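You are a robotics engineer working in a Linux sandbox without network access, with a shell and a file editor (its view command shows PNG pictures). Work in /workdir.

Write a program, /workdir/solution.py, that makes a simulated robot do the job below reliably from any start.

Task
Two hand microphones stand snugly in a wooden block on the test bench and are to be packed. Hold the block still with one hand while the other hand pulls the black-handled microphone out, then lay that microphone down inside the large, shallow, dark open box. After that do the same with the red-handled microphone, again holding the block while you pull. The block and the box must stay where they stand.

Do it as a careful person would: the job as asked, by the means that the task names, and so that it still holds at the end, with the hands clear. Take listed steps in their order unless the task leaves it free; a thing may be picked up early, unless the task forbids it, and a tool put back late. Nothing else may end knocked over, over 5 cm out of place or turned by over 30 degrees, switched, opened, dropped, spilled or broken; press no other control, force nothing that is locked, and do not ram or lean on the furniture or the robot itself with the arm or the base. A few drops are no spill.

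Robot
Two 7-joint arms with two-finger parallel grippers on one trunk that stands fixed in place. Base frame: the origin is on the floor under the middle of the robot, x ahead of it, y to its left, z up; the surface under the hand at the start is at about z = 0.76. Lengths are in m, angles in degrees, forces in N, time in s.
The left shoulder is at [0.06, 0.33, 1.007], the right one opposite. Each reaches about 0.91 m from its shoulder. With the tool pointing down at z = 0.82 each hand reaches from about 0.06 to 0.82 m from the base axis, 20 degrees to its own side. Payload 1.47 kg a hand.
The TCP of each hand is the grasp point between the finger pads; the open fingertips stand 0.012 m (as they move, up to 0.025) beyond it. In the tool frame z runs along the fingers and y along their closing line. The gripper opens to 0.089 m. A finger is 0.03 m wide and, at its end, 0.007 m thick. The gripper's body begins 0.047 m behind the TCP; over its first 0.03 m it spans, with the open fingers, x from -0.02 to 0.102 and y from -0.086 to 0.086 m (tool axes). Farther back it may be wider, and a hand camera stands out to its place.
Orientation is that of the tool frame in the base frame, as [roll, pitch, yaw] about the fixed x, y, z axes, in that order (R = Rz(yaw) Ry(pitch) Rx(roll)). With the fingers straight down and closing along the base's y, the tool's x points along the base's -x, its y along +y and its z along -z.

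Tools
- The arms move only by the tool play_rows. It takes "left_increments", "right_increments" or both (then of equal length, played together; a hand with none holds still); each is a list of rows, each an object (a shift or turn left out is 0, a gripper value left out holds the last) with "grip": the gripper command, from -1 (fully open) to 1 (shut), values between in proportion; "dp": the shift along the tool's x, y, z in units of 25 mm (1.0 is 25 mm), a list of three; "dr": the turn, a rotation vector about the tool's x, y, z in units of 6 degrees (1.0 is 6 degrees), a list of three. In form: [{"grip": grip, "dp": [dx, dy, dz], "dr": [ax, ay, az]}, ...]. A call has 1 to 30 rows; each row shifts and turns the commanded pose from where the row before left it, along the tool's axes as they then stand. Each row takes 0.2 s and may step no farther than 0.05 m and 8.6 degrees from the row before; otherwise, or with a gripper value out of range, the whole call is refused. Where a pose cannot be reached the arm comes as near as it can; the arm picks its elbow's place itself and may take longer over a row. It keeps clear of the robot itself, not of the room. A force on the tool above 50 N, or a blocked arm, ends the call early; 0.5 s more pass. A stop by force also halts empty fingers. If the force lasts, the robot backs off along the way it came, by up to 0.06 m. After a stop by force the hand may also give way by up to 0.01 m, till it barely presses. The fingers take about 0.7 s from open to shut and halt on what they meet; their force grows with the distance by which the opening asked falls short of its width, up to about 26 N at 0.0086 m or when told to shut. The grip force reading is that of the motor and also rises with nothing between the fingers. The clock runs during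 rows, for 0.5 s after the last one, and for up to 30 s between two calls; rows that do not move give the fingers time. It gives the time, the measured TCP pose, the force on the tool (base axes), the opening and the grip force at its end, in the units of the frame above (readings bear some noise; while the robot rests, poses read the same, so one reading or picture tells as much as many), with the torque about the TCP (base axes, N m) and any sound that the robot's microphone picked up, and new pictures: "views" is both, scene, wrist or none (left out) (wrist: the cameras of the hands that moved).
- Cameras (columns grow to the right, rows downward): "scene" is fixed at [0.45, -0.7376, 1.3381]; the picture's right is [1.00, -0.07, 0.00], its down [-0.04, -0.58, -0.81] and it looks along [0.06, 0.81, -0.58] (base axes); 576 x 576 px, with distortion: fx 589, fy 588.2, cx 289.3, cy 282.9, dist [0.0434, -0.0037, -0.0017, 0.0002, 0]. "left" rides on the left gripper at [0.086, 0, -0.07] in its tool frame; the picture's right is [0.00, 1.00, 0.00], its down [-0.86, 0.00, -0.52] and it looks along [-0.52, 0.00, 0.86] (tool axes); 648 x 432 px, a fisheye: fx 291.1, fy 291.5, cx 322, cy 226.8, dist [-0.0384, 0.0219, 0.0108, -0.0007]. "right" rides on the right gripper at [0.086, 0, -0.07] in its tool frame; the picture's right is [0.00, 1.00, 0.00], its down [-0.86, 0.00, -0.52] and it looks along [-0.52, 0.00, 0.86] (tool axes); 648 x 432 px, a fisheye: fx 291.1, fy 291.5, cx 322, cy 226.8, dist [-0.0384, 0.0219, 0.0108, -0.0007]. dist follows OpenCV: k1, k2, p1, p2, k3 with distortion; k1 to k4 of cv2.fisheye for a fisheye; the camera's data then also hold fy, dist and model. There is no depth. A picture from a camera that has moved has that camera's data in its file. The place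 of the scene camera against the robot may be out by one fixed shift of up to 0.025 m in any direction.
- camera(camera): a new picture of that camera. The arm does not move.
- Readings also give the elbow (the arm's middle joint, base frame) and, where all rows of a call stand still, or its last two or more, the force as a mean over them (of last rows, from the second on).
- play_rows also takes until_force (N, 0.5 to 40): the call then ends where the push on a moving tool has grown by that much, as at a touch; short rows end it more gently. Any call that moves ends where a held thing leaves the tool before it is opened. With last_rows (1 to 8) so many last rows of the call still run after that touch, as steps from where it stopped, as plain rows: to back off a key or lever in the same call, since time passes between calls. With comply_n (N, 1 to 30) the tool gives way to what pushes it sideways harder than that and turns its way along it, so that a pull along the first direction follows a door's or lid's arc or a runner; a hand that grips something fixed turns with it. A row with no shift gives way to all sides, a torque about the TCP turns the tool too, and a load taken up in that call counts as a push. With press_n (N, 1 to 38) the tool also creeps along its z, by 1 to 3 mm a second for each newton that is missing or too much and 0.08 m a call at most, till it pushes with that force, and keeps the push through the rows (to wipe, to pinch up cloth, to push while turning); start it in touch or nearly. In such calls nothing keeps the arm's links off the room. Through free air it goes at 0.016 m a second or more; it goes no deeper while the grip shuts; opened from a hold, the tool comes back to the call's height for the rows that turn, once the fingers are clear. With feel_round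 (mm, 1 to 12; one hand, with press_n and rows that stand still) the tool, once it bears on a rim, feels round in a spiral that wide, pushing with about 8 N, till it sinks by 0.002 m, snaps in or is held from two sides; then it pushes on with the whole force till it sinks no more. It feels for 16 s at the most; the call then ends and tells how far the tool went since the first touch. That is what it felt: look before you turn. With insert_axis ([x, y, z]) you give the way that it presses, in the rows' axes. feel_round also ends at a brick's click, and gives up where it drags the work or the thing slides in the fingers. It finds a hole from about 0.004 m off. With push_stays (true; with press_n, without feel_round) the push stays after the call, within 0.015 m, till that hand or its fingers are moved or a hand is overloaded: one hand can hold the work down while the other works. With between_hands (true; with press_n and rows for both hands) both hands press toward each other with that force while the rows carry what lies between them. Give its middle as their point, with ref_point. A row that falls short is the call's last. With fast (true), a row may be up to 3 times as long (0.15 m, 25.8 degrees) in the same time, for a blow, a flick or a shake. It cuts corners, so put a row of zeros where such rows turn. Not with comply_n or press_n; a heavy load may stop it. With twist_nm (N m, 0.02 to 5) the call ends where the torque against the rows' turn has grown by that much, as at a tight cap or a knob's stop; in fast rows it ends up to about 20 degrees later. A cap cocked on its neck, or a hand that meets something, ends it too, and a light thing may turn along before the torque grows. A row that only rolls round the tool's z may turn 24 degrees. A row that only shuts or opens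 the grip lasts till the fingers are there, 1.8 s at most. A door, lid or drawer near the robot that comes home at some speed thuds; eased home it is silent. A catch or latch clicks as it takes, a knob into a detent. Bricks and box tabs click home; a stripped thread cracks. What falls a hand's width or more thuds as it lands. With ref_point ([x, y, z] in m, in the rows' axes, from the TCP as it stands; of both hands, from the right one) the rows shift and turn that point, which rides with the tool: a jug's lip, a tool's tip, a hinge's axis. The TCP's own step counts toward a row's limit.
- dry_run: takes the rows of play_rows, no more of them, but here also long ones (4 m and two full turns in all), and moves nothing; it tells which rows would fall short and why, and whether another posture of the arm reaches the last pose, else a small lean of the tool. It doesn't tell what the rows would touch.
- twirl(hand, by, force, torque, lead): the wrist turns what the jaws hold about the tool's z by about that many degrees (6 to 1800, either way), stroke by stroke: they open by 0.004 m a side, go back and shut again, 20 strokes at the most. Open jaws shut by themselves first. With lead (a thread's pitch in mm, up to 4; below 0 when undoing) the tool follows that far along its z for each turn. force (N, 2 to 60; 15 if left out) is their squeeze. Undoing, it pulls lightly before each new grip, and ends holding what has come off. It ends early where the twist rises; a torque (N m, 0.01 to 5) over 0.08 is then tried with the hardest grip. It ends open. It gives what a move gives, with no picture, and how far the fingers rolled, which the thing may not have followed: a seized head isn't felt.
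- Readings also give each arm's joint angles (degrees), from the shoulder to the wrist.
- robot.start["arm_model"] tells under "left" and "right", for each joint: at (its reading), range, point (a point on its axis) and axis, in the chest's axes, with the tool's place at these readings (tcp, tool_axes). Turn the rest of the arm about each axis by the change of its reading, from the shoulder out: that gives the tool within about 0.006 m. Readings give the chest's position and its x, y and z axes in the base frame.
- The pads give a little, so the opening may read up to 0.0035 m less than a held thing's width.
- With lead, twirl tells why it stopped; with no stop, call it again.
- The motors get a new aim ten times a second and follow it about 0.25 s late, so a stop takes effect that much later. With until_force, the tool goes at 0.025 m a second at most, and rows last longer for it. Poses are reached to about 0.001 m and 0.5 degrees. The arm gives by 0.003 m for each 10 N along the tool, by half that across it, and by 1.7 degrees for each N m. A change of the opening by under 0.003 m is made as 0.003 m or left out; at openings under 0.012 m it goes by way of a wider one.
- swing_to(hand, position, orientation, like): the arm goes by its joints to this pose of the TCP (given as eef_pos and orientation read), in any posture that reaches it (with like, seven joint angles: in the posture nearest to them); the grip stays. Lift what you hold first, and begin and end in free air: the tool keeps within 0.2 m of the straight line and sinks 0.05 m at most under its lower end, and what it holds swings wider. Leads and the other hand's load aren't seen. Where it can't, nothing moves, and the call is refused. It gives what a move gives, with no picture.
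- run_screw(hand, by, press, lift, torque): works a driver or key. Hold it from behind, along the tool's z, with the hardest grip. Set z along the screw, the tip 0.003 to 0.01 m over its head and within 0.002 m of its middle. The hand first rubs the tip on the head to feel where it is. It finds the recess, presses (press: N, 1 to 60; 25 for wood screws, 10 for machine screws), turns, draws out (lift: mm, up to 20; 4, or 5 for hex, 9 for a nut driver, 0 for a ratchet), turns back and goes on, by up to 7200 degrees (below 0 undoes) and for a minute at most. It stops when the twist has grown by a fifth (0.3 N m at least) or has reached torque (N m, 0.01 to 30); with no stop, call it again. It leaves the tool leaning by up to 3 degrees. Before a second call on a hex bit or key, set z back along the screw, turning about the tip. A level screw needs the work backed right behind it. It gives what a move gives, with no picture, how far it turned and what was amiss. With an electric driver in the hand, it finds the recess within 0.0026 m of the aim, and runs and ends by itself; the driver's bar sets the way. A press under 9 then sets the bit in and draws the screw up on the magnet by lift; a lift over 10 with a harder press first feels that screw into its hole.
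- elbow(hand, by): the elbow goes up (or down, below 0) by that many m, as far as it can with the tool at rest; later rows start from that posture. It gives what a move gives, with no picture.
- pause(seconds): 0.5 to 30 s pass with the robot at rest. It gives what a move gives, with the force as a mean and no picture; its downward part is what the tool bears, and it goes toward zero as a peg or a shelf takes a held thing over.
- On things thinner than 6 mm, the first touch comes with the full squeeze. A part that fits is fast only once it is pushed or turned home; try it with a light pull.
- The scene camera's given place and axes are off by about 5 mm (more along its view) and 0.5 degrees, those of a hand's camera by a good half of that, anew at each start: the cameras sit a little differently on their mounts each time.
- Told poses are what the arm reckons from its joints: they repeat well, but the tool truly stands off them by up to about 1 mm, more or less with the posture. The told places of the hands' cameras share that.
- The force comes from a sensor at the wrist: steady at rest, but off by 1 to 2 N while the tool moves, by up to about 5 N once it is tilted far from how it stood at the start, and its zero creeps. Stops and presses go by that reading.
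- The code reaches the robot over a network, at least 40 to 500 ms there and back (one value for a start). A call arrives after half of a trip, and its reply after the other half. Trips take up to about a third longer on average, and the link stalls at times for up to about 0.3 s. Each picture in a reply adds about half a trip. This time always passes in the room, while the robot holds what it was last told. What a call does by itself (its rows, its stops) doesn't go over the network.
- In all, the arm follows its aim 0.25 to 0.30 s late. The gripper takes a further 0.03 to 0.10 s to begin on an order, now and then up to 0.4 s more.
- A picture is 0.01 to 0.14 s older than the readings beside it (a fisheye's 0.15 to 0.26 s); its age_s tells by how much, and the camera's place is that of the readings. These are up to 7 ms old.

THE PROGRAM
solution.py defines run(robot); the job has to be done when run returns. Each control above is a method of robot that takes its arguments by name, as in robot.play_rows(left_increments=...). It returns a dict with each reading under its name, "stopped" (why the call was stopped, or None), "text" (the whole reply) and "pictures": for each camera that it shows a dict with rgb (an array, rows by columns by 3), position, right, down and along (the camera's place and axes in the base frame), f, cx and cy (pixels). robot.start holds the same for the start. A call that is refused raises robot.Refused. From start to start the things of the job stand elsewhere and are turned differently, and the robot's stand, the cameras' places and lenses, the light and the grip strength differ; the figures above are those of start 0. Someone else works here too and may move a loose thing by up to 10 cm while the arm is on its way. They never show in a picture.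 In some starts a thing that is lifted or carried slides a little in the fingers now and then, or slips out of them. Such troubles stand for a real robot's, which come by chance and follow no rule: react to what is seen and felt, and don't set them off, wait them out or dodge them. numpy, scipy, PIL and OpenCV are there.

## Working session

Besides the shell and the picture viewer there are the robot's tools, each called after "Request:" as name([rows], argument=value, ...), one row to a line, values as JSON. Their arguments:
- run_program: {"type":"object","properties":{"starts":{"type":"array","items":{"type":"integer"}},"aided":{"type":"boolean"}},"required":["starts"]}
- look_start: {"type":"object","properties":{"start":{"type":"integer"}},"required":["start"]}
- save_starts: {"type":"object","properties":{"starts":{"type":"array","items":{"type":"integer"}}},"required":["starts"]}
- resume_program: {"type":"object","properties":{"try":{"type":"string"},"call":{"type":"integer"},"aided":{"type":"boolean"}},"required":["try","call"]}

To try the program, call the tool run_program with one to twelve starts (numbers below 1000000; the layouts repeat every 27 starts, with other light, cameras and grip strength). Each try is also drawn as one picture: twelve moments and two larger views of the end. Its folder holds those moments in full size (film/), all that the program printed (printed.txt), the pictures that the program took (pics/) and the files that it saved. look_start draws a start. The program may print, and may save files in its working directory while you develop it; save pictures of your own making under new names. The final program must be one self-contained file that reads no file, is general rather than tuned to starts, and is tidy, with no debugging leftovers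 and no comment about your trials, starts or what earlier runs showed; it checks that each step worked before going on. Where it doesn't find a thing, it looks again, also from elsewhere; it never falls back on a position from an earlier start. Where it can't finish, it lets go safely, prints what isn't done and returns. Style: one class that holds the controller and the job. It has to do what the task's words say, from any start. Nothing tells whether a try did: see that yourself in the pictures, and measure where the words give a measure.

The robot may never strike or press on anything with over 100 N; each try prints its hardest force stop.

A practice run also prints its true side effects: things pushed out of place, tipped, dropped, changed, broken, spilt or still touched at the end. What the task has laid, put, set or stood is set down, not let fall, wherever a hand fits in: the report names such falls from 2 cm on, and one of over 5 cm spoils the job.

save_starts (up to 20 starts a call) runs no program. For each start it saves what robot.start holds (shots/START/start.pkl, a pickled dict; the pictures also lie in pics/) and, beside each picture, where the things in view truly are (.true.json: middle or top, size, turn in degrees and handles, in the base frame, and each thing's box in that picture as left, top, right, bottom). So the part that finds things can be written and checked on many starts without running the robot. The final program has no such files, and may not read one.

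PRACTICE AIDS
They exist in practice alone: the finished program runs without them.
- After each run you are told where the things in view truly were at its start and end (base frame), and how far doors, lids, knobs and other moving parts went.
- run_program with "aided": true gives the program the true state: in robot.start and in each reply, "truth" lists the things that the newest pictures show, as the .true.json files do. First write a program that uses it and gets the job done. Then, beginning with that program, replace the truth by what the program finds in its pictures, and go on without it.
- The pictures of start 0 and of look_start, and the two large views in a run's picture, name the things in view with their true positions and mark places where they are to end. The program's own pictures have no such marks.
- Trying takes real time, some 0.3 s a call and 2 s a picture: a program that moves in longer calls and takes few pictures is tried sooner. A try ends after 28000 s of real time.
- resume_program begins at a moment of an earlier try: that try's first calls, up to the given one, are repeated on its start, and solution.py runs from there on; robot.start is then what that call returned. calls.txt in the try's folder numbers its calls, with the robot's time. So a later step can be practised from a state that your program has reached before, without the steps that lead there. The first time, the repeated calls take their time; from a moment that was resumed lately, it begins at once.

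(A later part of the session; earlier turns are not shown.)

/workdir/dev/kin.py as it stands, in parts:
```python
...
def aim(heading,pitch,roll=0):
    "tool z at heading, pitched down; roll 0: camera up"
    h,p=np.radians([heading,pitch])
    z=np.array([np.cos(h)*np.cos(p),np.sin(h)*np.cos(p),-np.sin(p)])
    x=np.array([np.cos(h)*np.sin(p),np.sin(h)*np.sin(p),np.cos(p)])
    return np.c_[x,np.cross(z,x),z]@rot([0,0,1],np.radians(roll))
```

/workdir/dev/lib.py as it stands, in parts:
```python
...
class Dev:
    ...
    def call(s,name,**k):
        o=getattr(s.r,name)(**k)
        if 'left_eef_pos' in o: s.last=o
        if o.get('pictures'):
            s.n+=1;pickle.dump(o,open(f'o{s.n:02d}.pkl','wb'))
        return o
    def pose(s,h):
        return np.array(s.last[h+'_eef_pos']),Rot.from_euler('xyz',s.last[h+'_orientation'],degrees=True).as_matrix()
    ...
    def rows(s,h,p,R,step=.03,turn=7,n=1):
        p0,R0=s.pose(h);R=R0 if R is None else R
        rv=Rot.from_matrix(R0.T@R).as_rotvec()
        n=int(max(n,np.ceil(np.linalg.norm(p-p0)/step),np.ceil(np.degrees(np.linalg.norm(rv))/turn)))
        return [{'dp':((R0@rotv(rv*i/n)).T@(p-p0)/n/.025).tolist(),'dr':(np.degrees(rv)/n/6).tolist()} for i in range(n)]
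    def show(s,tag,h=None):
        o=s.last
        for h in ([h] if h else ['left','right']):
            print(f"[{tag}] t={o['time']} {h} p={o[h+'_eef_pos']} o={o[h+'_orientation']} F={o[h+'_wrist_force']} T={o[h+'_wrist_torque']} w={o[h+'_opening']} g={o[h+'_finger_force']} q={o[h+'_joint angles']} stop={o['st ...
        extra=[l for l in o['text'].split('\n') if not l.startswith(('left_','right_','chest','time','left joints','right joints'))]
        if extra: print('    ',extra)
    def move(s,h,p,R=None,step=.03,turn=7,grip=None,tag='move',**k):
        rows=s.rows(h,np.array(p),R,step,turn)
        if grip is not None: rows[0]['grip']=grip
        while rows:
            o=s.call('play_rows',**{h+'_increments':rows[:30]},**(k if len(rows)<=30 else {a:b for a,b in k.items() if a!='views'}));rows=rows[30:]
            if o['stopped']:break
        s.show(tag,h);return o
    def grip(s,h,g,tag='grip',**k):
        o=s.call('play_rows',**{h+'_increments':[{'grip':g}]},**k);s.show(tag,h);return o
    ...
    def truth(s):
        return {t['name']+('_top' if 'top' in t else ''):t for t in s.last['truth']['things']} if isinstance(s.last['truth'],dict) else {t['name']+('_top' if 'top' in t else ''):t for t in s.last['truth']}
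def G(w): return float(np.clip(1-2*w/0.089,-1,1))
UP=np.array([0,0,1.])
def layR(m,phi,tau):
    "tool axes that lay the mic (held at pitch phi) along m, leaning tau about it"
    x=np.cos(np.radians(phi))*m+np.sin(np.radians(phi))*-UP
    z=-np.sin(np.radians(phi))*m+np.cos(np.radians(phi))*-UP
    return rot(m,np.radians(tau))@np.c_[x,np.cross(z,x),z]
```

Request:
run_program(starts=[2], aided=true)

```text
start 2: the program ran to its end; ended at 77 s after 38 calls; force stops 0; side effects: none; picture: runs/004_start2/film.png
truly, at the start (base frame, m): microphone block middle [0.82, 0.071, 0.79], turned -75.0 degrees; black hand microphone middle [0.812, 0.1, 0.857], turned -75.0 degrees; flat gift box top [0.567, -0.102, 0.763], turned 42.0 degrees; red hand microphone middle [0.828, 0.042, 0.857], turned -75.0 degrees; flat gift box middle [0.567, -0.102, 0.778], turned 42.0 degrees; blue AA cell middle [0.687, -0.274, 0.767], turned -100.0 degrees; clear adapter pack middle [0.629, -0.382, 0.768], turned -144.0 degrees; green AA cell middle [0.746, -0.23, 0.767], turned -121.0 degrees; orange AA cell middle [0.714, -0.339, 0.767], turned -140.0 degrees; white AA cell middle [0.75, -0.29, 0.767], turned -157.0 degrees; sponge middle [0.548, -0.463, 0.776]; cell test button middle [0.818, -0.201, 0.785], slid to -0.0 (shut 0.0, open 0.002); cell tester cradle spring contact middle [0.833, -0.168, 0.79], slid to -0.0 (shut 0.0, open 0.005)
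truly, at the end (base frame, m): microphone block middle [0.82, 0.07, 0.79], turned -75.0 degrees; black hand microphone middle [0.596, -0.13, 0.783], turned -47.0 degrees; flat gift box top [0.567, -0.102, 0.763], turned 42.0 degrees; red hand microphone middle [0.539, -0.074, 0.783], turned -48.0 degrees; flat gift box middle [0.567, -0.102, 0.778], turned 42.0 degrees; record button middle [1.001, 0.03, 0.805], slid to -0.0 (shut 0.0, open 0.002); recorder power switch middle [1.018, 0.052, 0.806], turned to -12.0 degrees (shut -12.0, open 12.0); stop button middle [0.985, 0.009, 0.805], slid to -0.0 (shut 0.0, open 0.002); erase button middle [0.969, -0.012, 0.805], slid to -0.0 (shut 0.0, open 0.002); copy button middle [0.886, -0.067, 0.799], slid to -0.0 (shut 0.0, open 0.002); backup drive power switch middle [0.922, -0.062, 0.8], turned to -12.0 degrees (shut -12.0, open 12.0); blue AA cell middle [0.687, -0.274, 0.767], turned -100.0 degrees; card backup drive middle [0.898, -0.085, 0.778], turned -146.0 degrees; green AA cell middle [0.746, -0.23, 0.767], turned -121.0 degrees; field recorder middle [1.02, -0.002, 0.781], turned -127.0 degrees; red memory card middle [0.908, -0.1, 0.795], turned -146.0 degrees
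truly, parts that move: cell test button slides from 0 (shut) to 2 (open) mm: -0 at the start, -0 to -0 on the way, -0 at the end; cell tester cradle spring contact slides from 0 (shut) to 5 (open) mm: -0 at the start, -0 to -0 on the way, -0 at the end; record button slides from 0 (shut) to 2 (open) mm: -0 at the start, -0 to -0 on the way, -0 at the end; stop button slides from 0 (shut) to 2 (open) mm: -0 at the start, -0 to -0 on the way, -0 at the end; recorder power switch turns from -12 (shut) to 12 (open) degrees: -12 at the start, -12 to -12 on the way, -12 at the end; erase button slides from 0 (shut) to 2 (open) mm: -0 at the start, -0 to -0 on the way, -0 at the end; copy button slides from 0 (shut) to 2 (open) mm: -0 at the start, -0 to -0 on the way, -0 at the end; backup drive power switch turns from -12 (shut) to 12 (open) degrees: -12 at the start, -12 to -12 on the way, -12 at the end
0.0] w=0.0344 g=27.7 q=[69.5, 47.7, -59.7, 81.5, 33.2, 86.4, -33.4] stop=None
[mean] t=63.6 right p=[0.5491, -0.0652, 0.8936] o=[179.9, 14.5, 41.7] F=[-0.2, -0.7, -2.3] T=[0.11, -0.03, -0.01] w=0.0344 g=27.5 q=[69.5, 47.7, -59.8, 81.5, 33.3, 86.4, -33.3] stop=None
[move] t=65.7 right p=[0.5482, -0.0652, 0.8139] o=[-179.9, 15.4, 42.2] F=[-0.3, -0.7, -2.1] T=[0.12, -0.05, -0.01] w=0.0344 g=27.6 q=[68.6, 53.6, -56.0, 85.4, 37.2, 78.7, -35.1] stop=None
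[down] t=68.1 right p=[0.5485, -0.065, 0.7975] o=[-179.9, 15.2, 42.2] F=[0.0, -0.7, -2.5] T=[0.1, -0.01, -0.02] w=0.0344 g=27.7 q=[68.0, 54.6, -54.6, 85.9, 37.8, 76.9, -35.2] stop=stopped in row 8 (right hand): the force on the tool changed by as much as was asked; the commanded pose now lies on the row's line, as far along as the tool got
     ["stopped in row 8 (right hand): the force on the tool changed by as much as was asked; the commanded pose now lies on the row's line, as far along as the tool got"]
[grip] t=69.7 right p=[0.549, -0.0644, 0.7985] o=[-179.9, 15.2, 42.2] F=[-0.2, -0.6, 0.2] T=[0.1, -0.04, -0.01] w=0.0516 g=0.0 q=[68.0, 54.6, -54.6, 85.8, 37.8, 76.9, -35.2] stop=None
[move] t=72.5 right p=[0.5476, -0.0652, 0.9436] o=[180.0, 14.9, 42.2] F=[-0.2, -0.5, 0.1] T=[0.09, -0.04, 0.0] w=0.0516 g=0.1 q=[67.8, 44.2, -59.3, 76.2, 29.6, 92.5, -31.9] stop=None
{'microphone block': {'name': 'microphone block', 'centre': [0.82, 0.07, 0.79], 'size': [0.12, 0.07, 0.06], 'yaw': -75.0, 'tilt': 0, 'foot_top_z': [0.76, 0.82]}, 'black hand microphone': {'name': 'black hand microphone', 'centre': [0.596, -0.13, 0.783], 'size': [0.047, 0.047, 0.17], 'yaw': -47.0, 'tilt': 85, 'foot_top_z': [0.752, 0.814]}, 'flat gift box_top': {'name': 'flat gift box', 'top': [0.567, -0.102, 0.763], 'size': [0.28, 0.205], 'yaw': 42.0}, 'red hand microphone': {'name': 'red hand microphone', 'centre': [0.539, -0.074, 0.783], 'size': [0.047, 0.047, 0.17], 'yaw': -48.0, 'tilt': 85, 'foot_top_z': [0.752, 0.814]}, 'flat gift box': {'name': 'flat gift box', 'centre': [0.567, -0.102, 0.778], 'size': [0.292, 0.217, 0.036], 'yaw': 42.0, 'tilt': 0, 'foot_top_z': [0.76, 0.796]}}
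[grip] t=74.4 left p=[0.8052, 0.1237, 0.8045] o=[-180.0, -70.0, -75.0] F=[0.5, 1.0, 0.4] T=[0.0, 0.03, -0.11] w=0.0884 g=0.1 q=[158.1, -83.5, -124.8, 54.9, 21.5, 46.2, -103.9] stop=None
[move] t=76.4 left p=[0.7863, 0.1961, 0.8331] o=[-179.9, -70.0, -75.1] F=[0.5, 0.8, 0.3] T=[0.01, 0.03, -0.09] w=0.0884 g=0.0 q=[146.2, -77.9, -123.2, 65.5, 20.3, 48.7, -104.4] stop=None
```

```bash
cd /workdir/runs/004_start2; cut -c1-260 printed.txt | grep -v '^{' | head -28; ls pics | grep png | tr '\n' ' '
```

```text
[move] t=4.5 left p=[0.7892, 0.1881, 0.8879] o=[179.3, -69.8, -74.6] F=[1.1, 1.2, 0.2] T=[-0.02, 0.06, -0.19] w=0.0888 g=0.1 q=[146.9, -71.6, -123.9, 66.6, 23.3, 49.9, -100.9] stop=None
[move] t=10.8 right p=[0.6801, 0.0336, 0.9068] o=[-178.5, -75.0, 13.6] F=[-0.3, 4.4, -0.4] T=[-0.16, -0.05, -0.63] w=0.0888 g=0.1 q=[90.8, 73.6, -72.4, 93.7, 175.3, 12.7, -104.6] stop=None
[move] t=13.2 left p=[0.7941, 0.1693, 0.8226] o=[-179.4, -70.1, -75.3] F=[0.8, 1.3, 0.4] T=[-0.02, 0.04, -0.15] w=0.0888 g=0.1 q=[150.9, -78.8, -125.5, 62.6, 23.6, 47.3, -105.7] stop=None
[move] t=14.8 left p=[0.8054, 0.1246, 0.8045] o=[-179.9, -70.0, -75.0] F=[0.5, 1.4, 0.3] T=[-0.02, 0.03, -0.11] w=0.0888 g=0.1 q=[158.1, -83.4, -125.1, 54.9, 21.8, 46.3, -104.0] stop=None
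[grip] t=16.6 left p=[0.8051, 0.1235, 0.8046] o=[-179.9, -70.0, -75.1] F=[1.0, 1.2, 0.5] T=[-0.11, 0.0, 0.02] w=0.07 g=27.9 q=[158.1, -83.4, -125.0, 54.9, 21.7, 46.2, -104.0] stop=None
[move] t=18.4 right p=[0.7289, 0.0767, 0.8858] o=[179.4, -74.8, 15.5] F=[-0.6, 4.2, -0.2] T=[-0.17, -0.04, -0.61] w=0.0472 g=0.0 q=[78.8, 83.7, -71.4, 70.1, 165.5, 3.3, -89.3] stop=None
[move] t=21.3 right p=[0.8005, 0.0967, 0.8643] o=[179.9, -75.1, 15.0] F=[-0.5, 4.4, -0.3] T=[-0.17, -0.06, -0.64] w=0.0472 g=0.0 q=[54.1, 89.1, -46.3, 42.4, 80.1, -13.3, -23.8] stop=None
[grip] t=22.9 right p=[0.8009, 0.0976, 0.8645] o=[-179.7, -75.1, 14.8] F=[0.1, 4.5, 0.0] T=[-0.14, -0.07, -0.64] w=0.034 g=27.6 q=[53.8, 89.1, -45.9, 42.0, 80.2, -13.4, -24.3] stop=None
[pull] t=25.9 right p=[0.7999, 0.0982, 0.9296] o=[-179.6, -75.0, 14.7] F=[-0.5, 4.5, -2.8] T=[-0.18, -0.01, -0.65] w=0.034 g=28.3 q=[55.6, 78.4, -41.3, 49.0, 80.3, -12.1, -32.2] stop=None
[x] t=25.9 left p=[0.8052, 0.1237, 0.8046] o=[-179.9, -70.0, -75.0] F=[1.7, 1.4, 0.4] T=[-0.03, -0.07, 0.04] w=0.07 g=27.7 q=[158.1, -83.4, -125.0, 55.1, 21.7, 46.1, -104.0] stop=None
[move] t=28.0 right p=[0.7327, 0.0801, 0.9302] o=[179.7, -75.0, 15.1] F=[-0.3, 4.4, -2.9] T=[-0.17, -0.01, -0.62] w=0.034 g=27.7 q=[39.5, 56.6, 5.2, 79.3, 45.5, -40.8, -34.7] stop=None
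[move] t=32.6 right p=[0.6016, -0.1247, 0.8948] o=[179.9, 15.1, 42.2] F=[-0.5, -0.9, -2.5] T=[0.11, -0.03, -0.01] w=0.034 g=28.1 q=[54.8, 48.2, -51.3, 73.7, 27.6, 86.8, -36.8] stop=None
[mean] t=34.1 right p=[0.6024, -0.1248, 0.8947] o=[179.9, 15.0, 42.2] F=[-0.1, -0.9, -2.4] T=[0.12, 0.0, -0.02] w=0.034 g=27.8 q=[54.7, 48.2, -51.3, 73.6, 27.7, 86.8, -36.8] stop=None
[move] t=36.4 right p=[0.6019, -0.1242, 0.8138] o=[180.0, 15.2, 41.6] F=[0.0, -0.9, -2.2] T=[0.12, 0.01, -0.02] w=0.034 g=27.8 q=[54.8, 53.7, -48.8, 78.6, 31.5, 78.0, -37.4] stop=None
[down] t=38.7 right p=[0.6023, -0.1243, 0.7984] o=[-180.0, 14.9, 42.0] F=[-0.2, -0.8, -2.3] T=[0.11, -0.01, -0.01] w=0.034 g=27.6 q=[54.5, 54.5, -47.8, 79.5, 31.9, 76.0, -37.9] stop=stopped in row 8 (right hand): the force on the tool changed by as much as was
     ["stopped in row 8 (right hand): the force on the tool changed by as much as was asked; the commanded pose now lies on the row's line, as far along as the tool got"]
[grip] t=40.5 right p=[0.6021, -0.1237, 0.799] o=[-180.0, 14.9, 42.0] F=[-0.2, -0.9, 0.4] T=[0.14, -0.04, -0.02] w=0.052 g=0.0 q=[54.6, 54.4, -47.8, 79.6, 31.9, 75.9, -37.8] stop=None
[move] t=43.3 right p=[0.6018, -0.1242, 0.9446] o=[-180.0, 14.8, 42.0] F=[-0.2, -0.7, 0.2] T=[0.11, -0.04, -0.01] w=0.052 g=0.0 q=[53.0, 45.8, -51.3, 67.9, 25.8, 93.3, -35.6] stop=None
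[move] t=47.7 right p=[0.7434, 0.0206, 0.8905] o=[179.4, -74.6, 15.7] F=[-0.7, 4.4, -0.4] T=[-0.16, -0.08, -0.63] w=0.0468 g=0.1 q=[77.7, 76.7, -68.9, 80.4, 172.5, 12.2, -103.7] stop=None
[move] t=50.4 right p=[0.8165, 0.0384, 0.8706] o=[180.0, -75.2, 14.9] F=[-0.5, 4.3, 0.1] T=[-0.18, -0.01, -0.63] w=0.0468 g=0.1 q=[58.2, 89.8, -69.2, 45.9, 155.4, 0.7, -80.5] stop=None
[grip] t=52.4 right p=[0.8166, 0.0385, 0.8707] o=[179.8, -75.2, 15.2] F=[-1.2, 4.5, 0.3] T=[-0.19, 0.02, -0.63] w=0.0344 g=27.4 q=[58.2, 89.9, -69.3, 46.0, 155.5, 0.8, -80.6] stop=None
[pull] t=55.4 right p=[0.8172, 0.0376, 0.9354] o=[-178.9, -74.7, 13.9] F=[-0.5, 4.4, -2.7] T=[-0.19, 0.02, -0.65] w=0.0344 g=27.5 q=[58.2, 78.3, -58.9, 50.7, 139.8, 0.2, -79.2] stop=None
[x] t=55.4 left p=[0.8053, 0.1237, 0.8046] o=[-179.9, -70.0, -75.1] F=[0.4, 1.5, 1.0] T=[-0.03, 0.1, -0.21] w=0.07 g=28.2 q=[158.1, -83.5, -124.9, 54.9, 21.6, 46.2, -103.9] stop=None
[move] t=57.6 right p=[0.7487, 0.0202, 0.9362] o=[179.9, -75.0, 15.1] F=[-0.4, 4.6, -2.9] T=[-0.18, -0.01, -0.65] w=0.0344 g=28.1 q=[78.8, 75.9, -72.3, 80.7, 158.9, 11.9, -89.4] stop=None
[move] t=62.2 right p=[0.5489, -0.0648, 0.8934] o=[179.9, 14.6, 41.8] F=[-0.3, -0.5, -2.3] T=[0.08, -0.03, 0.0] w=0.0344 g=27.7 q=[69.5, 47.7, -59.7, 81.5, 33.2, 86.4, -33.4] stop=None
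[mean] t=63.6 right p=[0.5491, -0.0652, 0.8936] o=[179.9, 14.5, 41.7] F=[-0.2, -0.7, -2.3] T=[0.11, -0.03, -0.01] w=0.0344 g=27.5 q=[69.5, 47.7, -59.8, 81.5, 33.3, 86.4, -33.3] stop=None
[move] t=65.7 right p=[0.5482, -0.0652, 0.8139] o=[-179.9, 15.4, 42.2] F=[-0.3, -0.7, -2.1] T=[0.12, -0.05, -0.01] w=0.0344 g=27.6 q=[68.6, 53.6, -56.0, 85.4, 37.2, 78.7, -35.1] stop=None
[down] t=68.1 right p=[0.5485, -0.065, 0.7975] o=[-179.9, 15.2, 42.2] F=[0.0, -0.7, -2.5] T=[0.1, -0.01, -0.02] w=0.0344 g=27.7 q=[68.0, 54.6, -54.6, 85.9, 37.8, 76.9, -35.2] stop=stopped in row 8 (right hand): the force on the tool changed by as much as was a
000_left.png 000_right.png 000_scene.png 002_left.png 005_right.png 006_scene.png 009_left.png 009_scene.png 011_right.png 012_right.png 012_scene.png 013_right.png 013_scene.png 014_right.png 014_scene.png 019_right.png 021_right.png 021_scene.png 022_right.png 022_scene.png 024_right.png 027_right.png 028_right.png 028_scene.png 029_right.png 029_scene.png 030_right.png 030_scene.png 035_right.png 037_right.png 037_scene.png 038_right.png 038_scene.png 040_right.png 
```

View /workdir/runs/004_start2/film.png

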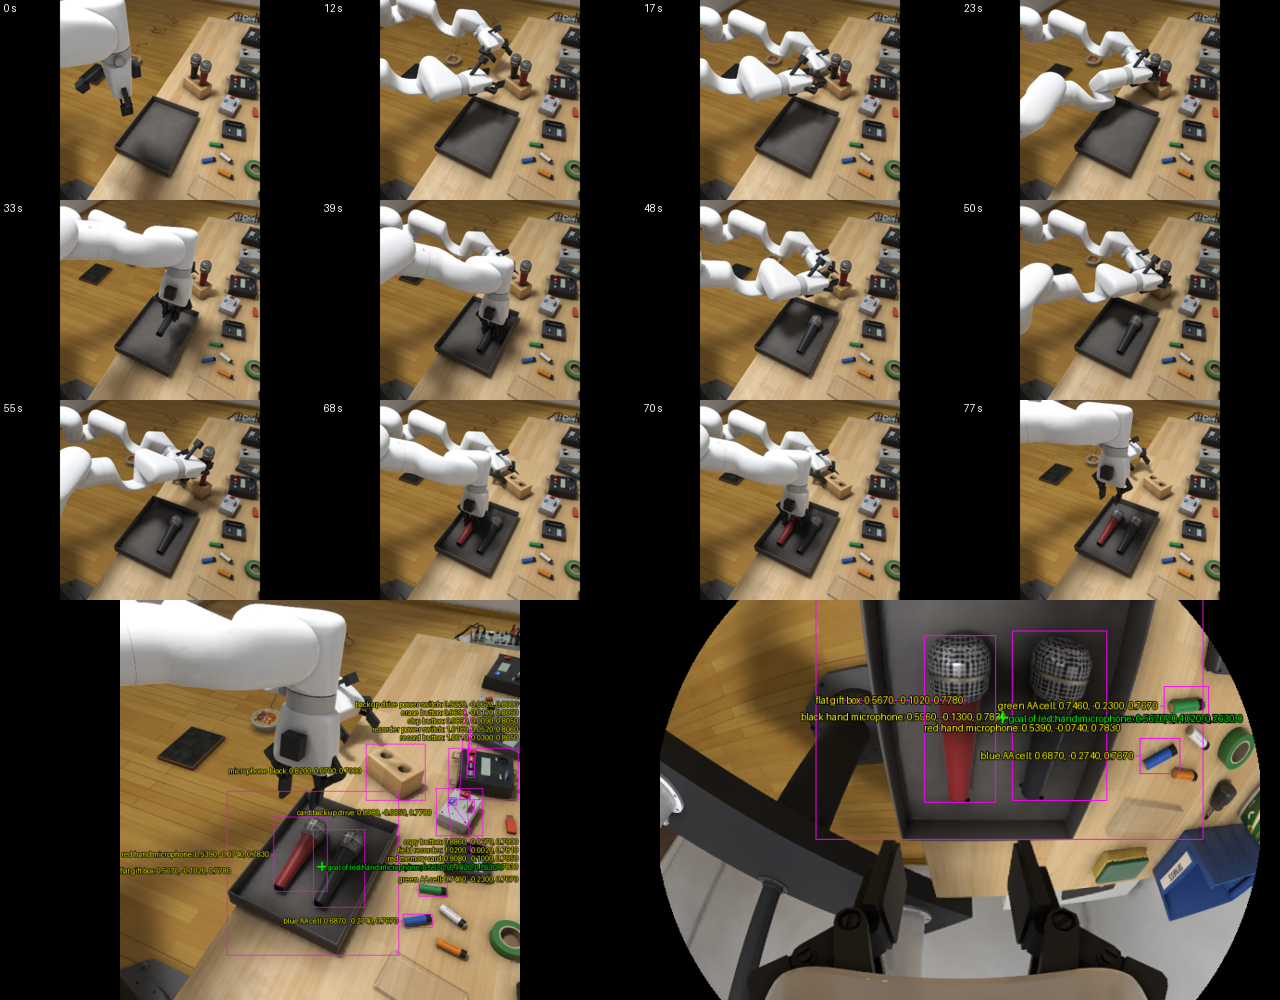

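```bash
cd /workdir/dev; cat > e3.py <<'E'
def run(robot):
    D=Dev(robot)
    T=D.truth()
    c=np.array(T['microphone block']['centre']);c[2]=0
    a=np.radians(T['microphone block']['yaw']);u=np.array([np.cos(a),np.sin(a),0]);n=np.cross(UP,u)
    B=np.array(T['flat gift box_top']['top']);b=np.radians(T['flat gift box']['yaw']);m=np.array([np.cos(b),np.sin(b),0]);m*=np.sign(m@[.6,-.8,0]);s=np.cross(UP,m)
    H=np.degrees(a)
    RR=aim(35,25)
    tip=c+.046*u-.026*n+.82*UP
    pr=tip-.0245*RR[:,2]+.015*RR[:,0]
    for k,sg,zg,hd in (('black',-1,.866,-45),('red',1,.870,-50)):
        RL=aim(hd,15)
        K=c+sg*.03*u+zg*UP
        D.move('left',K-.15*RL[:,2],RL);D.call('camera',camera='left')
        D.move('right',pr-.1*RR[:,2]+.02*UP,RR);D.call('camera',camera='right')
        D.grip('right',1)
        D.move('right',pr+.012*UP,RR)
        o=D.move('right',pr-.01*UP,RR,until_force=4,step=.005)
        o=D.call('play_rows',right_increments=[{}]*8,press_n=12,comply_n=3,push_stays=True,insert_axis=(RR.T@-UP).tolist(),views='both');D.show('press','right')
        D.move('left',K-.09*RL[:,2],RL,grip=G(.052));D.call('camera',camera='left')
        print(robot.dry_run(left_increments=D.rows('left',K-.012*RL[:,2],RL,step=.005))['text'])
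        D.move('left',K-.012*RL[:,2],RL,step=.015,views='both')
        D.grip('left',1,views='both');D.call('camera',camera='right');D.show('x','right')
        D.move('left',D.pose('left')[0]+.065*UP,RL,step=.008,views='both',tag='pull');D.show('x','right')
        D.move('right',D.pose('right')[0]+.01*UP-.06*RR[:,2],RR,step=.02)
        D.move('right',[.45,-.55,1.05],aim(-10,50),grip=-1)
        R=layR(m,15,0);P=B+sg*.04*s+.008*m;P[2]=.763+.02
        for mm in (m,-m):
          for tau in (-20,0,20):
            R2=layR(mm,15,tau);print(mm,tau,robot.dry_run(left_increments=D.rows('left',P+.1*UP,R2,step=.1,turn=20)+[{'dp':(R2.T@-UP*4).tolist()}])['text'])
        R=layR(-m,15,0);P=B+sg*.04*s-.008*m;P[2]=.763+.02
        p=P-.012*R[:,2]
        D.move('left',p+.1*UP,R,step=.02,turn=5);D.call('pause',seconds=.6);D.show('mean','left');D.call('camera',camera='left');D.call('camera',camera='scene')
        D.move('left',p+.02*UP,R,step=.02)
        D.move('left',p-.01*UP,R,step=.003,until_force=2.5,views='both',tag='down')
        D.grip('left',G(.052),views='both')
        D.move('left',p+.15*UP,R,step=.02);D.call('camera',camera='left')
        print({k:v for k,v in D.truth().items() if 'mic' in k or 'box' in k})
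E
cat kin.py lib.py e3.py > ../solution.py
```

```text
(no output)
```

Request:
run_program(starts=[25], aided=true)

```text
start 25: the program ran to its end; ended at 128 s after 66 calls; force stops 0; side effects: none; picture: runs/005_start25/film.png
truly, at the start (base frame, m): microphone block middle [0.856, 0.106, 0.79], turned -75.0 degrees; black hand microphone middle [0.848, 0.135, 0.857], turned -75.0 degrees; flat gift box top [0.421, -0.254, 0.763], turned -41.0 degrees; red hand microphone middle [0.863, 0.077, 0.857], turned -75.0 degrees; flat gift box middle [0.421, -0.254, 0.778], turned -41.0 degrees; sponge middle [0.583, -0.428, 0.776]; clear adapter pack middle [0.665, -0.346, 0.768], turned -144.0 degrees; blue AA cell middle [0.723, -0.239, 0.767], turned -100.0 degrees; orange AA cell middle [0.75, -0.304, 0.767], turned -140.0 degrees
truly, at the end (base frame, m): microphone block middle [0.856, 0.106, 0.79], turned -75.0 degrees; black hand microphone middle [0.401, -0.28, 0.783], turned 74.0 degrees; flat gift box top [0.421, -0.254, 0.763], turned -41.0 degrees; red hand microphone middle [0.451, -0.229, 0.784], turned 55.0 degrees; flat gift box middle [0.421, -0.254, 0.778], turned -41.0 degrees; sponge middle [0.583, -0.428, 0.776]; clear adapter pack middle [0.665, -0.346, 0.768], turned -144.0 degrees; blue AA cell middle [0.723, -0.239, 0.767], turned -100.0 degrees; orange AA cell middle [0.75, -0.304, 0.767], turned -140.0 degrees; green AA cell middle [0.781, -0.194, 0.767], turned -121.0 degrees; white AA cell middle [0.785, -0.254, 0.767], turned -157.0 degrees; spare XLR plug middle [0.73, -0.602, 0.773], turned 39.0 degrees; parts bin middle [0.757, -0.601, 0.822], turned -135.0 degrees; spare red jack plug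 middle [0.75, -0.543, 0.771], turned 28.0 degrees; cell test button middle [0.853, -0.165, 0.785], slid to -0.0 (shut 0.0, open 0.002)
truly, parts that move: copy button slides from 0 (shut) to 2 (open) mm: -0 at the start, -0 to -0 on the way, -0 at the end; stop button slides from 0 (shut) to 2 (open) mm: -0 at the start, -0 to -0 on the way, -0 at the end; erase button slides from 0 (shut) to 2 (open) mm: -0 at the start, -0 to -0 on the way, -0 at the end; record button slides from 0 (shut) to 2 (open) mm: -0 at the start, -0 to -0 on the way, -0 at the end; backup drive power switch turns from -12 (shut) to 12 (open) degrees: -12 at the start, -12 to -12 on the way, -12 at the end; recorder power switch turns from -12 (shut) to 12 (open) degrees: -12 at the start, -12 to -12 on the way, -12 at the end; cell tester cradle spring contact slides from 0 (shut) to 5 (open) mm: -0 at the start, -0 to -0 on the way, -0 at the end; cell test button slides from 0 (shut) to 2 (open) mm: -0 at the start, -0 to -0 on the way, -0 at the end
 turned by [-18.0, -21.0, -10.0] degrees about the base axes)
[-0.75470958  0.65605903 -0.        ] -20 left hand would fall short: row 7, 8, 9, 10 (row 7: the arm is stretched; short by 0.058 m and 19.0 degrees; another posture of the arm reaches the last pose)
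[-0.75470958  0.65605903 -0.        ] 0 every row is in reach
[-0.75470958  0.65605903 -0.        ] 20 every row is in reach
[move] t=114.8 left p=[0.44, -0.2175, 0.8939] o=[-179.8, 14.8, 139.2] F=[-0.1, 0.2, -2.3] T=[-0.01, 0.0, -0.03] w=0.0348 g=23.8 q=[75.5, 34.3, -24.3, 89.4, 13.6, 44.9, -172.6] stop=None
[mean] t=116.4 left p=[0.4399, -0.2175, 0.894] o=[-179.8, 14.8, 139.2] F=[0.0, 0.2, -2.2] T=[-0.01, 0.01, -0.04] w=0.0348 g=24.0 q=[75.6, 34.3, -24.4, 89.5, 13.6, 44.9, -172.6] stop=None
[move] t=119.4 left p=[0.4386, -0.2167, 0.8145] o=[179.7, 15.2, 139.0] F=[0.0, 0.2, -2.3] T=[-0.02, 0.01, -0.02] w=0.0348 g=23.6 q=[65.3, 38.8, -10.9, 93.6, 3.8, 33.6, -166.1] stop=None
[down] t=122.1 left p=[0.4384, -0.2171, 0.7964] o=[-179.9, 15.1, 138.8] F=[0.2, -0.5, -1.2] T=[0.04, 0.01, -0.02] w=0.0348 g=23.7 q=[62.4, 40.3, -7.4, 93.9, 1.3, 31.5, -164.9] stop=stopped in row 9 (left hand): the force on the tool changed by as much as was asked; the commanded pose now lies on the row's line, as far along as the tool got
     ["stopped in row 9 (left hand): the force on the tool changed by as much as was asked; the commanded pose now lies on the row's line, as far along as the tool got"]
[grip] t=123.8 left p=[0.4386, -0.2172, 0.7967] o=[-179.9, 15.2, 138.8] F=[0.1, 0.1, 0.4] T=[0.0, 0.04, -0.03] w=0.052 g=0.0 q=[62.3, 40.3, -7.4, 93.8, 1.3, 31.5, -164.9] stop=None
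[move] t=126.8 left p=[0.4392, -0.2161, 0.9446] o=[179.9, 14.8, 139.2] F=[0.2, 0.0, -0.2] T=[0.0, 0.02, -0.02] w=0.052 g=0.0 q=[62.8, 29.0, -8.3, 86.1, 0.1, 50.8, -164.7] stop=None
{'microphone block': {'name': 'microphone block', 'centre': [0.856, 0.106, 0.79], 'size': [0.12, 0.07, 0.06], 'yaw': -75.0, 'tilt': 0, 'foot_top_z': [0.76, 0.82]}, 'black hand microphone': {'name': 'black hand microphone', 'centre': [0.401, -0.28, 0.783], 'size': [0.047, 0.047, 0.17], 'yaw': 74.0, 'tilt': 86, 'foot_top_z': [0.75, 0.816]}, 'red hand microphone': {'name': 'red hand microphone', 'centre': [0.451, -0.229, 0.784], 'size': [0.047, 0.047, 0.17], 'yaw': 55.0, 'tilt': 87, 'foot_top_z': [0.748, 0.821]}, 'flat gift box': {'name': 'flat gift box', 'centre': [0.421, -0.254, 0.778], 'size': [0.292, 0.217, 0.036], 'yaw': -41.0, 'tilt': 0, 'foot_top_z': [0.76, 0.796]}}
```

```bash
cd /workdir/runs/005_start25; cut -c1-250 printed.txt | grep -v '^{' | grep -v '^ ' | head -56
```

```text
[move] t=5.1 left p=[0.7456, 0.2384, 0.9042] o=[179.9, -75.0, -44.9] F=[0.0, 0.3, 0.7] T=[0.05, 0.06, -0.03] w=0.0888 g=0.0 q=[31.4, 41.5, -43.2, 106.3, 125.5, 70.0, -130.1] stop=None
[move] t=11.3 right p=[0.7555, -0.007, 0.9067] o=[180.0, -64.9, 35.1] F=[-0.5, -0.1, -0.4] T=[0.02, -0.06, -0.06] w=0.0888 g=0.1 q=[168.7, -59.1, -124.6, 95.7, 25.2, -26.8, -67.4] stop=None
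[grip] t=13.7 right p=[0.7559, -0.0062, 0.9061] o=[179.9, -64.9, 35.2] F=[-0.5, -0.1, -0.3] T=[0.02, -0.05, -0.05] w=0.0 g=18.8 q=[169.0, -59.1, -124.7, 95.4, 25.3, -26.7, -67.5] stop=None
[move] t=15.6 right p=[0.7965, 0.0213, 0.879] o=[180.0, -65.0, 35.0] F=[-0.2, 0.0, -0.3] T=[0.0, -0.03, -0.04] w=0.0 g=18.6 q=[175.4, -78.5, -105.7, 68.0, 52.2, -28.4, -117.7] stop=None
[move] t=17.0 right p=[0.797, 0.0211, 0.8748] o=[180.0, -65.0, 35.0] F=[-0.4, -0.1, -0.4] T=[0.04, -0.04, -0.05] w=0.0 g=18.7 q=[175.2, -83.8, -96.9, 64.7, 53.5, -31.6, -128.8] stop=None
[press] t=19.6 right p=[0.7971, 0.0214, 0.8338] o=[180.0, -65.0, 35.1] F=[-0.5, 0.2, -0.5] T=[0.0, -0.07, -0.1] w=0.0 g=18.7 q=[175.1, -89.3, -96.1, 65.3, 45.0, -31.1, -125.1] stop=None
[move] t=21.5 left p=[0.7867, 0.1972, 0.8898] o=[180.0, -74.9, -44.7] F=[-0.5, 0.4, 0.9] T=[0.09, 0.09, 0.01] w=0.052 g=0.1 q=[31.1, 48.6, -39.7, 95.6, 129.6, 64.7, -127.2] stop=None
every row is in reach
[move] t=24.8 left p=[0.841, 0.1422, 0.8699] o=[179.8, -75.0, -44.8] F=[0.0, 0.6, 1.0] T=[0.05, 0.09, -0.07] w=0.052 g=0.2 q=[29.3, 60.2, -36.3, 76.5, 132.5, 57.0, -121.5] stop=None
[grip] t=27.3 left p=[0.8402, 0.1425, 0.8691] o=[179.7, -75.0, -44.7] F=[0.2, 0.6, 1.3] T=[0.09, 0.13, -0.07] w=0.0344 g=23.6 q=[29.3, 60.1, -36.3, 76.8, 132.7, 57.0, -121.7] stop=None
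[x] t=27.3 right p=[0.7973, 0.0211, 0.8183] o=[179.9, -65.0, 35.1] F=[-0.1, 0.1, -0.4] T=[0.0, -0.04, -0.04] w=0.0 g=18.5 q=[175.1, -91.3, -96.0, 65.1, 42.2, -30.7, -124.0] stop=None
[pull] t=31.1 left p=[0.8398, 0.1427, 0.9347] o=[179.8, -74.9, -44.7] F=[-0.1, 0.8, -1.8] T=[0.06, 0.11, -0.07] w=0.0344 g=24.0 q=[31.9, 53.9, -39.6, 78.7, 127.7, 55.9, -115.8] stop=None
[x] t=31.1 right p=[0.7974, 0.0211, 0.8182] o=[180.0, -65.0, 35.1] F=[-0.1, 0.0, -0.5] T=[0.02, -0.04, -0.03] w=0.0 g=18.9 q=[175.1, -91.3, -96.0, 65.1, 42.2, -30.7, -124.0] stop=None
[move] t=33.4 right p=[0.7528, -0.0101, 0.8539] o=[179.9, -65.0, 35.1] F=[-0.5, 0.0, -0.5] T=[0.03, -0.07, -0.08] w=0.0 g=18.8 q=[162.0, -91.6, -90.5, 87.8, 37.1, -41.6, -120.5] stop=None
[move] t=38.9 right p=[0.4493, -0.5497, 1.0484] o=[-179.7, -39.9, -10.0] F=[0.1, 0.1, -0.5] T=[-0.02, -0.04, -0.04] w=0.0888 g=0.1 q=[77.5, -70.1, -54.4, 123.0, 101.1, -75.5, -138.1] stop=None
[ 0.75470958 -0.65605903  0.        ] -20 left hand would fall short: row 7, 8 (row 7: the arm is stretched; short by 0.043 m and 6.0 degrees; no clear posture reaches the last pose from here; it does with the tool turned by [-19.0, -21.0, 10.0] degr
[ 0.75470958 -0.65605903  0.        ] 0 left hand would fall short: row 7, 8 (row 7: the arm is stretched; short by 0.067 m and 9.0 degrees; no clear posture reaches the last pose from here; it does with the tool turned by [-20.0, -23.0, 0.0] degrees
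[ 0.75470958 -0.65605903  0.        ] 20 left hand would fall short: row 7, 8 (row 7: the arm is stretched; short by 0.09 m and 14.0 degrees; no clear posture reaches the last pose from here; it does with the tool turned by [-30.0, -3.0, -2.0] degree
[-0.75470958  0.65605903 -0.        ] -20 left hand would fall short: row 6, 7, 8, 9, 10 (row 6: the arm is stretched; short by 0.004 m and 1.0 degrees; another posture of the arm reaches the last pose)
[-0.75470958  0.65605903 -0.        ] 0 every row is in reach
[-0.75470958  0.65605903 -0.        ] 20 every row is in reach
[move] t=51.2 left p=[0.3841, -0.275, 0.8941] o=[-179.8, 15.2, 138.9] F=[-0.1, -0.1, -2.9] T=[-0.02, -0.01, -0.01] w=0.0344 g=23.2 q=[86.1, 40.2, -31.2, 82.4, 18.7, 48.5, -168.2] stop=None
[mean] t=52.8 left p=[0.384, -0.275, 0.8944] o=[-179.8, 15.2, 138.9] F=[0.0, 0.1, -2.6] T=[-0.03, 0.01, -0.02] w=0.0344 g=23.7 q=[86.1, 40.2, -31.2, 82.4, 18.7, 48.5, -168.2] stop=None
[move] t=55.9 left p=[0.3877, -0.277, 0.8153] o=[179.9, 14.9, 138.9] F=[-0.1, -0.3, -1.8] T=[0.04, 0.0, 0.0] w=0.0344 g=24.1 q=[81.8, 46.3, -24.9, 84.0, 17.9, 39.9, -167.5] stop=None
[down] t=58.6 left p=[0.386, -0.2764, 0.796] o=[179.8, 14.7, 138.9] F=[0.2, -0.3, -1.1] T=[0.03, 0.02, 0.0] w=0.0344 g=23.6 q=[79.2, 47.2, -21.0, 84.7, 14.7, 37.5, -165.4] stop=stopped in row 9 (left hand): the force on the tool changed by as much as
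[grip] t=60.4 left p=[0.3859, -0.2768, 0.7963] o=[179.9, 14.8, 138.8] F=[-0.1, 0.1, 0.4] T=[-0.01, 0.02, -0.01] w=0.0516 g=0.0 q=[79.2, 47.2, -21.0, 84.6, 14.7, 37.5, -165.5] stop=None
[move] t=63.4 left p=[0.3858, -0.2759, 0.9447] o=[180.0, 14.9, 138.9] F=[0.1, 0.5, 0.3] T=[-0.06, 0.02, -0.04] w=0.0516 g=0.1 q=[79.9, 36.3, -23.4, 77.3, 10.1, 55.0, -163.6] stop=None
[move] t=70.0 left p=[0.7682, 0.1891, 0.9089] o=[-179.9, -75.1, -49.9] F=[0.1, 0.4, 0.7] T=[0.06, 0.06, -0.07] w=0.0516 g=0.1 q=[15.5, 39.4, -19.4, 96.8, 115.7, 59.1, -131.9] stop=None
[move] t=76.0 right p=[0.755, -0.006, 0.9069] o=[179.9, -65.0, 35.1] F=[-0.5, -0.3, -0.2] T=[0.02, -0.06, -0.05] w=0.0888 g=0.2 q=[163.8, -72.6, -103.9, 89.5, 43.4, -34.2, -104.0] stop=None
[grip] t=78.5 right p=[0.7548, -0.0059, 0.907] o=[-179.8, -65.1, 34.9] F=[-0.5, 0.0, -0.7] T=[0.02, -0.09, -0.07] w=0.0 g=19.3 q=[163.7, -72.9, -103.7, 89.7, 43.0, -34.4, -103.8] stop=None
[move] t=80.2 right p=[0.7963, 0.0222, 0.8786] o=[-179.7, -65.1, 34.9] F=[-0.4, 0.1, -0.7] T=[0.03, -0.09, -0.08] w=0.0 g=19.9 q=[175.3, -81.3, -100.8, 66.0, 53.6, -30.1, -124.3] stop=None
[move] t=81.5 right p=[0.7963, 0.0223, 0.8775] o=[-179.7, -65.1, 34.9] F=[-0.3, 0.1, -0.6] T=[0.02, -0.06, -0.07] w=0.0 g=19.0 q=[175.2, -81.4, -100.7, 66.1, 53.3, -30.2, -124.1] stop=None
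[press] t=84.0 right p=[0.7966, 0.0225, 0.8347] o=[-179.7, -65.1, 34.8] F=[-0.4, 0.2, -0.6] T=[0.02, -0.07, -0.08] w=0.0 g=19.5 q=[175.1, -87.5, -99.4, 66.4, 44.3, -30.0, -120.6] stop=None
[move] t=86.0 left p=[0.8078, 0.1438, 0.8922] o=[-179.7, -75.1, -50.1] F=[-0.6, 0.5, 0.8] T=[0.08, 0.05, 0.0] w=0.0516 g=0.0 q=[17.2, 48.3, -17.4, 84.2, 117.9, 54.1, -128.9] stop=None
every row is in reach
[move] t=89.3 left p=[0.8565, 0.0852, 0.874] o=[178.7, -75.0, -48.6] F=[-0.1, 0.2, 0.8] T=[0.07, 0.07, -0.02] w=0.0516 g=0.1 q=[19.0, 62.4, -16.3, 62.4, 117.4, 47.0, -120.5] stop=None
[grip] t=91.3 left p=[0.8565, 0.0851, 0.874] o=[178.8, -75.1, -48.7] F=[-0.4, 0.1, 1.0] T=[0.08, 0.06, -0.02] w=0.0348 g=23.9 q=[19.0, 62.4, -16.3, 62.4, 117.5, 47.0, -120.7] stop=None
[x] t=91.3 right p=[0.7967, 0.0222, 0.8199] o=[-179.8, -65.1, 34.9] F=[-0.2, 0.2, -0.6] T=[0.01, -0.06, -0.07] w=0.0 g=19.0 q=[175.1, -89.6, -99.0, 66.3, 41.4, -29.9, -119.6] stop=None
[pull] t=95.2 left p=[0.8566, 0.0855, 0.9392] o=[-179.6, -74.9, -50.7] F=[0.1, 0.3, -1.8] T=[0.1, 0.09, -0.05] w=0.0348 g=23.8 q=[21.4, 56.4, -20.1, 64.4, 113.8, 47.5, -114.2] stop=None
[x] t=95.2 right p=[0.7968, 0.0221, 0.8199] o=[-179.8, -65.1, 34.9] F=[-0.3, 0.1, -0.6] T=[0.02, -0.08, -0.06] w=0.0 g=19.2 q=[175.1, -89.6, -99.1, 66.3, 41.3, -29.9, -119.6] stop=None
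[move] t=97.4 right p=[0.7524, -0.0094, 0.8556] o=[-179.7, -65.1, 34.8] F=[-0.3, 0.3, -0.7] T=[0.02, -0.08, -0.09] w=0.0 g=19.4 q=[161.9, -89.1, -93.2, 88.6, 36.7, -40.3, -116.6] stop=None
[move] t=102.8 right p=[0.4491, -0.5483, 1.0526] o=[179.5, -40.0, -9.5] F=[-0.2, 0.1, -0.5] T=[-0.02, -0.07, -0.04] w=0.0888 g=0.1 q=[77.2, -68.8, -54.2, 122.8, 101.7, -75.2, -138.1] stop=None
[ 0.75470958 -0.65605903  0.        ] -20 left hand would fall short: row 6, 7 (row 6: the arm is stretched; short by 0.032 m and 6.0 degrees; no clear posture reaches the last pose from here; it does with the tool turned by [-9.0, -11.0, 5.0] degree
[ 0.75470958 -0.65605903  0.        ] 0 left hand would fall short: row 6, 7 (row 6: the arm is stretched; short by 0.051 m and 9.0 degrees; no clear posture reaches the last pose from here; it does with the tool turned by [-20.0, -23.0, 0.0] degrees
[ 0.75470958 -0.65605903  0.        ] 20 left hand would fall short: row 6, 7 (row 6: the arm is stretched; short by 0.068 m and 13.0 degrees; no clear posture reaches the last pose from here; it does with the tool turned by [-18.0, -21.0, -10.0] deg
[-0.75470958  0.65605903 -0.        ] -20 left hand would fall short: row 7, 8, 9, 10 (row 7: the arm is stretched; short by 0.058 m and 19.0 degrees; another posture of the arm reaches the last pose)
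[-0.75470958  0.65605903 -0.        ] 0 every row is in reach
[-0.75470958  0.65605903 -0.        ] 20 every row is in reach
[move] t=114.8 left p=[0.44, -0.2175, 0.8939] o=[-179.8, 14.8, 139.2] F=[-0.1, 0.2, -2.3] T=[-0.01, 0.0, -0.03] w=0.0348 g=23.8 q=[75.5, 34.3, -24.3, 89.4, 13.6, 44.9, -172.6] stop=None
[mean] t=116.4 left p=[0.4399, -0.2175, 0.894] o=[-179.8, 14.8, 139.2] F=[0.0, 0.2, -2.2] T=[-0.01, 0.01, -0.04] w=0.0348 g=24.0 q=[75.6, 34.3, -24.4, 89.5, 13.6, 44.9, -172.6] stop=None
[move] t=119.4 left p=[0.4386, -0.2167, 0.8145] o=[179.7, 15.2, 139.0] F=[0.0, 0.2, -2.3] T=[-0.02, 0.01, -0.02] w=0.0348 g=23.6 q=[65.3, 38.8, -10.9, 93.6, 3.8, 33.6, -166.1] stop=None
[down] t=122.1 left p=[0.4384, -0.2171, 0.7964] o=[-179.9, 15.1, 138.8] F=[0.2, -0.5, -1.2] T=[0.04, 0.01, -0.02] w=0.0348 g=23.7 q=[62.4, 40.3, -7.4, 93.9, 1.3, 31.5, -164.9] stop=stopped in row 9 (left hand): the force on the tool changed by as muc
[grip] t=123.8 left p=[0.4386, -0.2172, 0.7967] o=[-179.9, 15.2, 138.8] F=[0.1, 0.1, 0.4] T=[0.0, 0.04, -0.03] w=0.052 g=0.0 q=[62.3, 40.3, -7.4, 93.8, 1.3, 31.5, -164.9] stop=None
[move] t=126.8 left p=[0.4392, -0.2161, 0.9446] o=[179.9, 14.8, 139.2] F=[0.2, 0.0, -0.2] T=[0.0, 0.02, -0.02] w=0.052 g=0.0 q=[62.8, 29.0, -8.3, 86.1, 0.1, 50.8, -164.7] stop=None
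```

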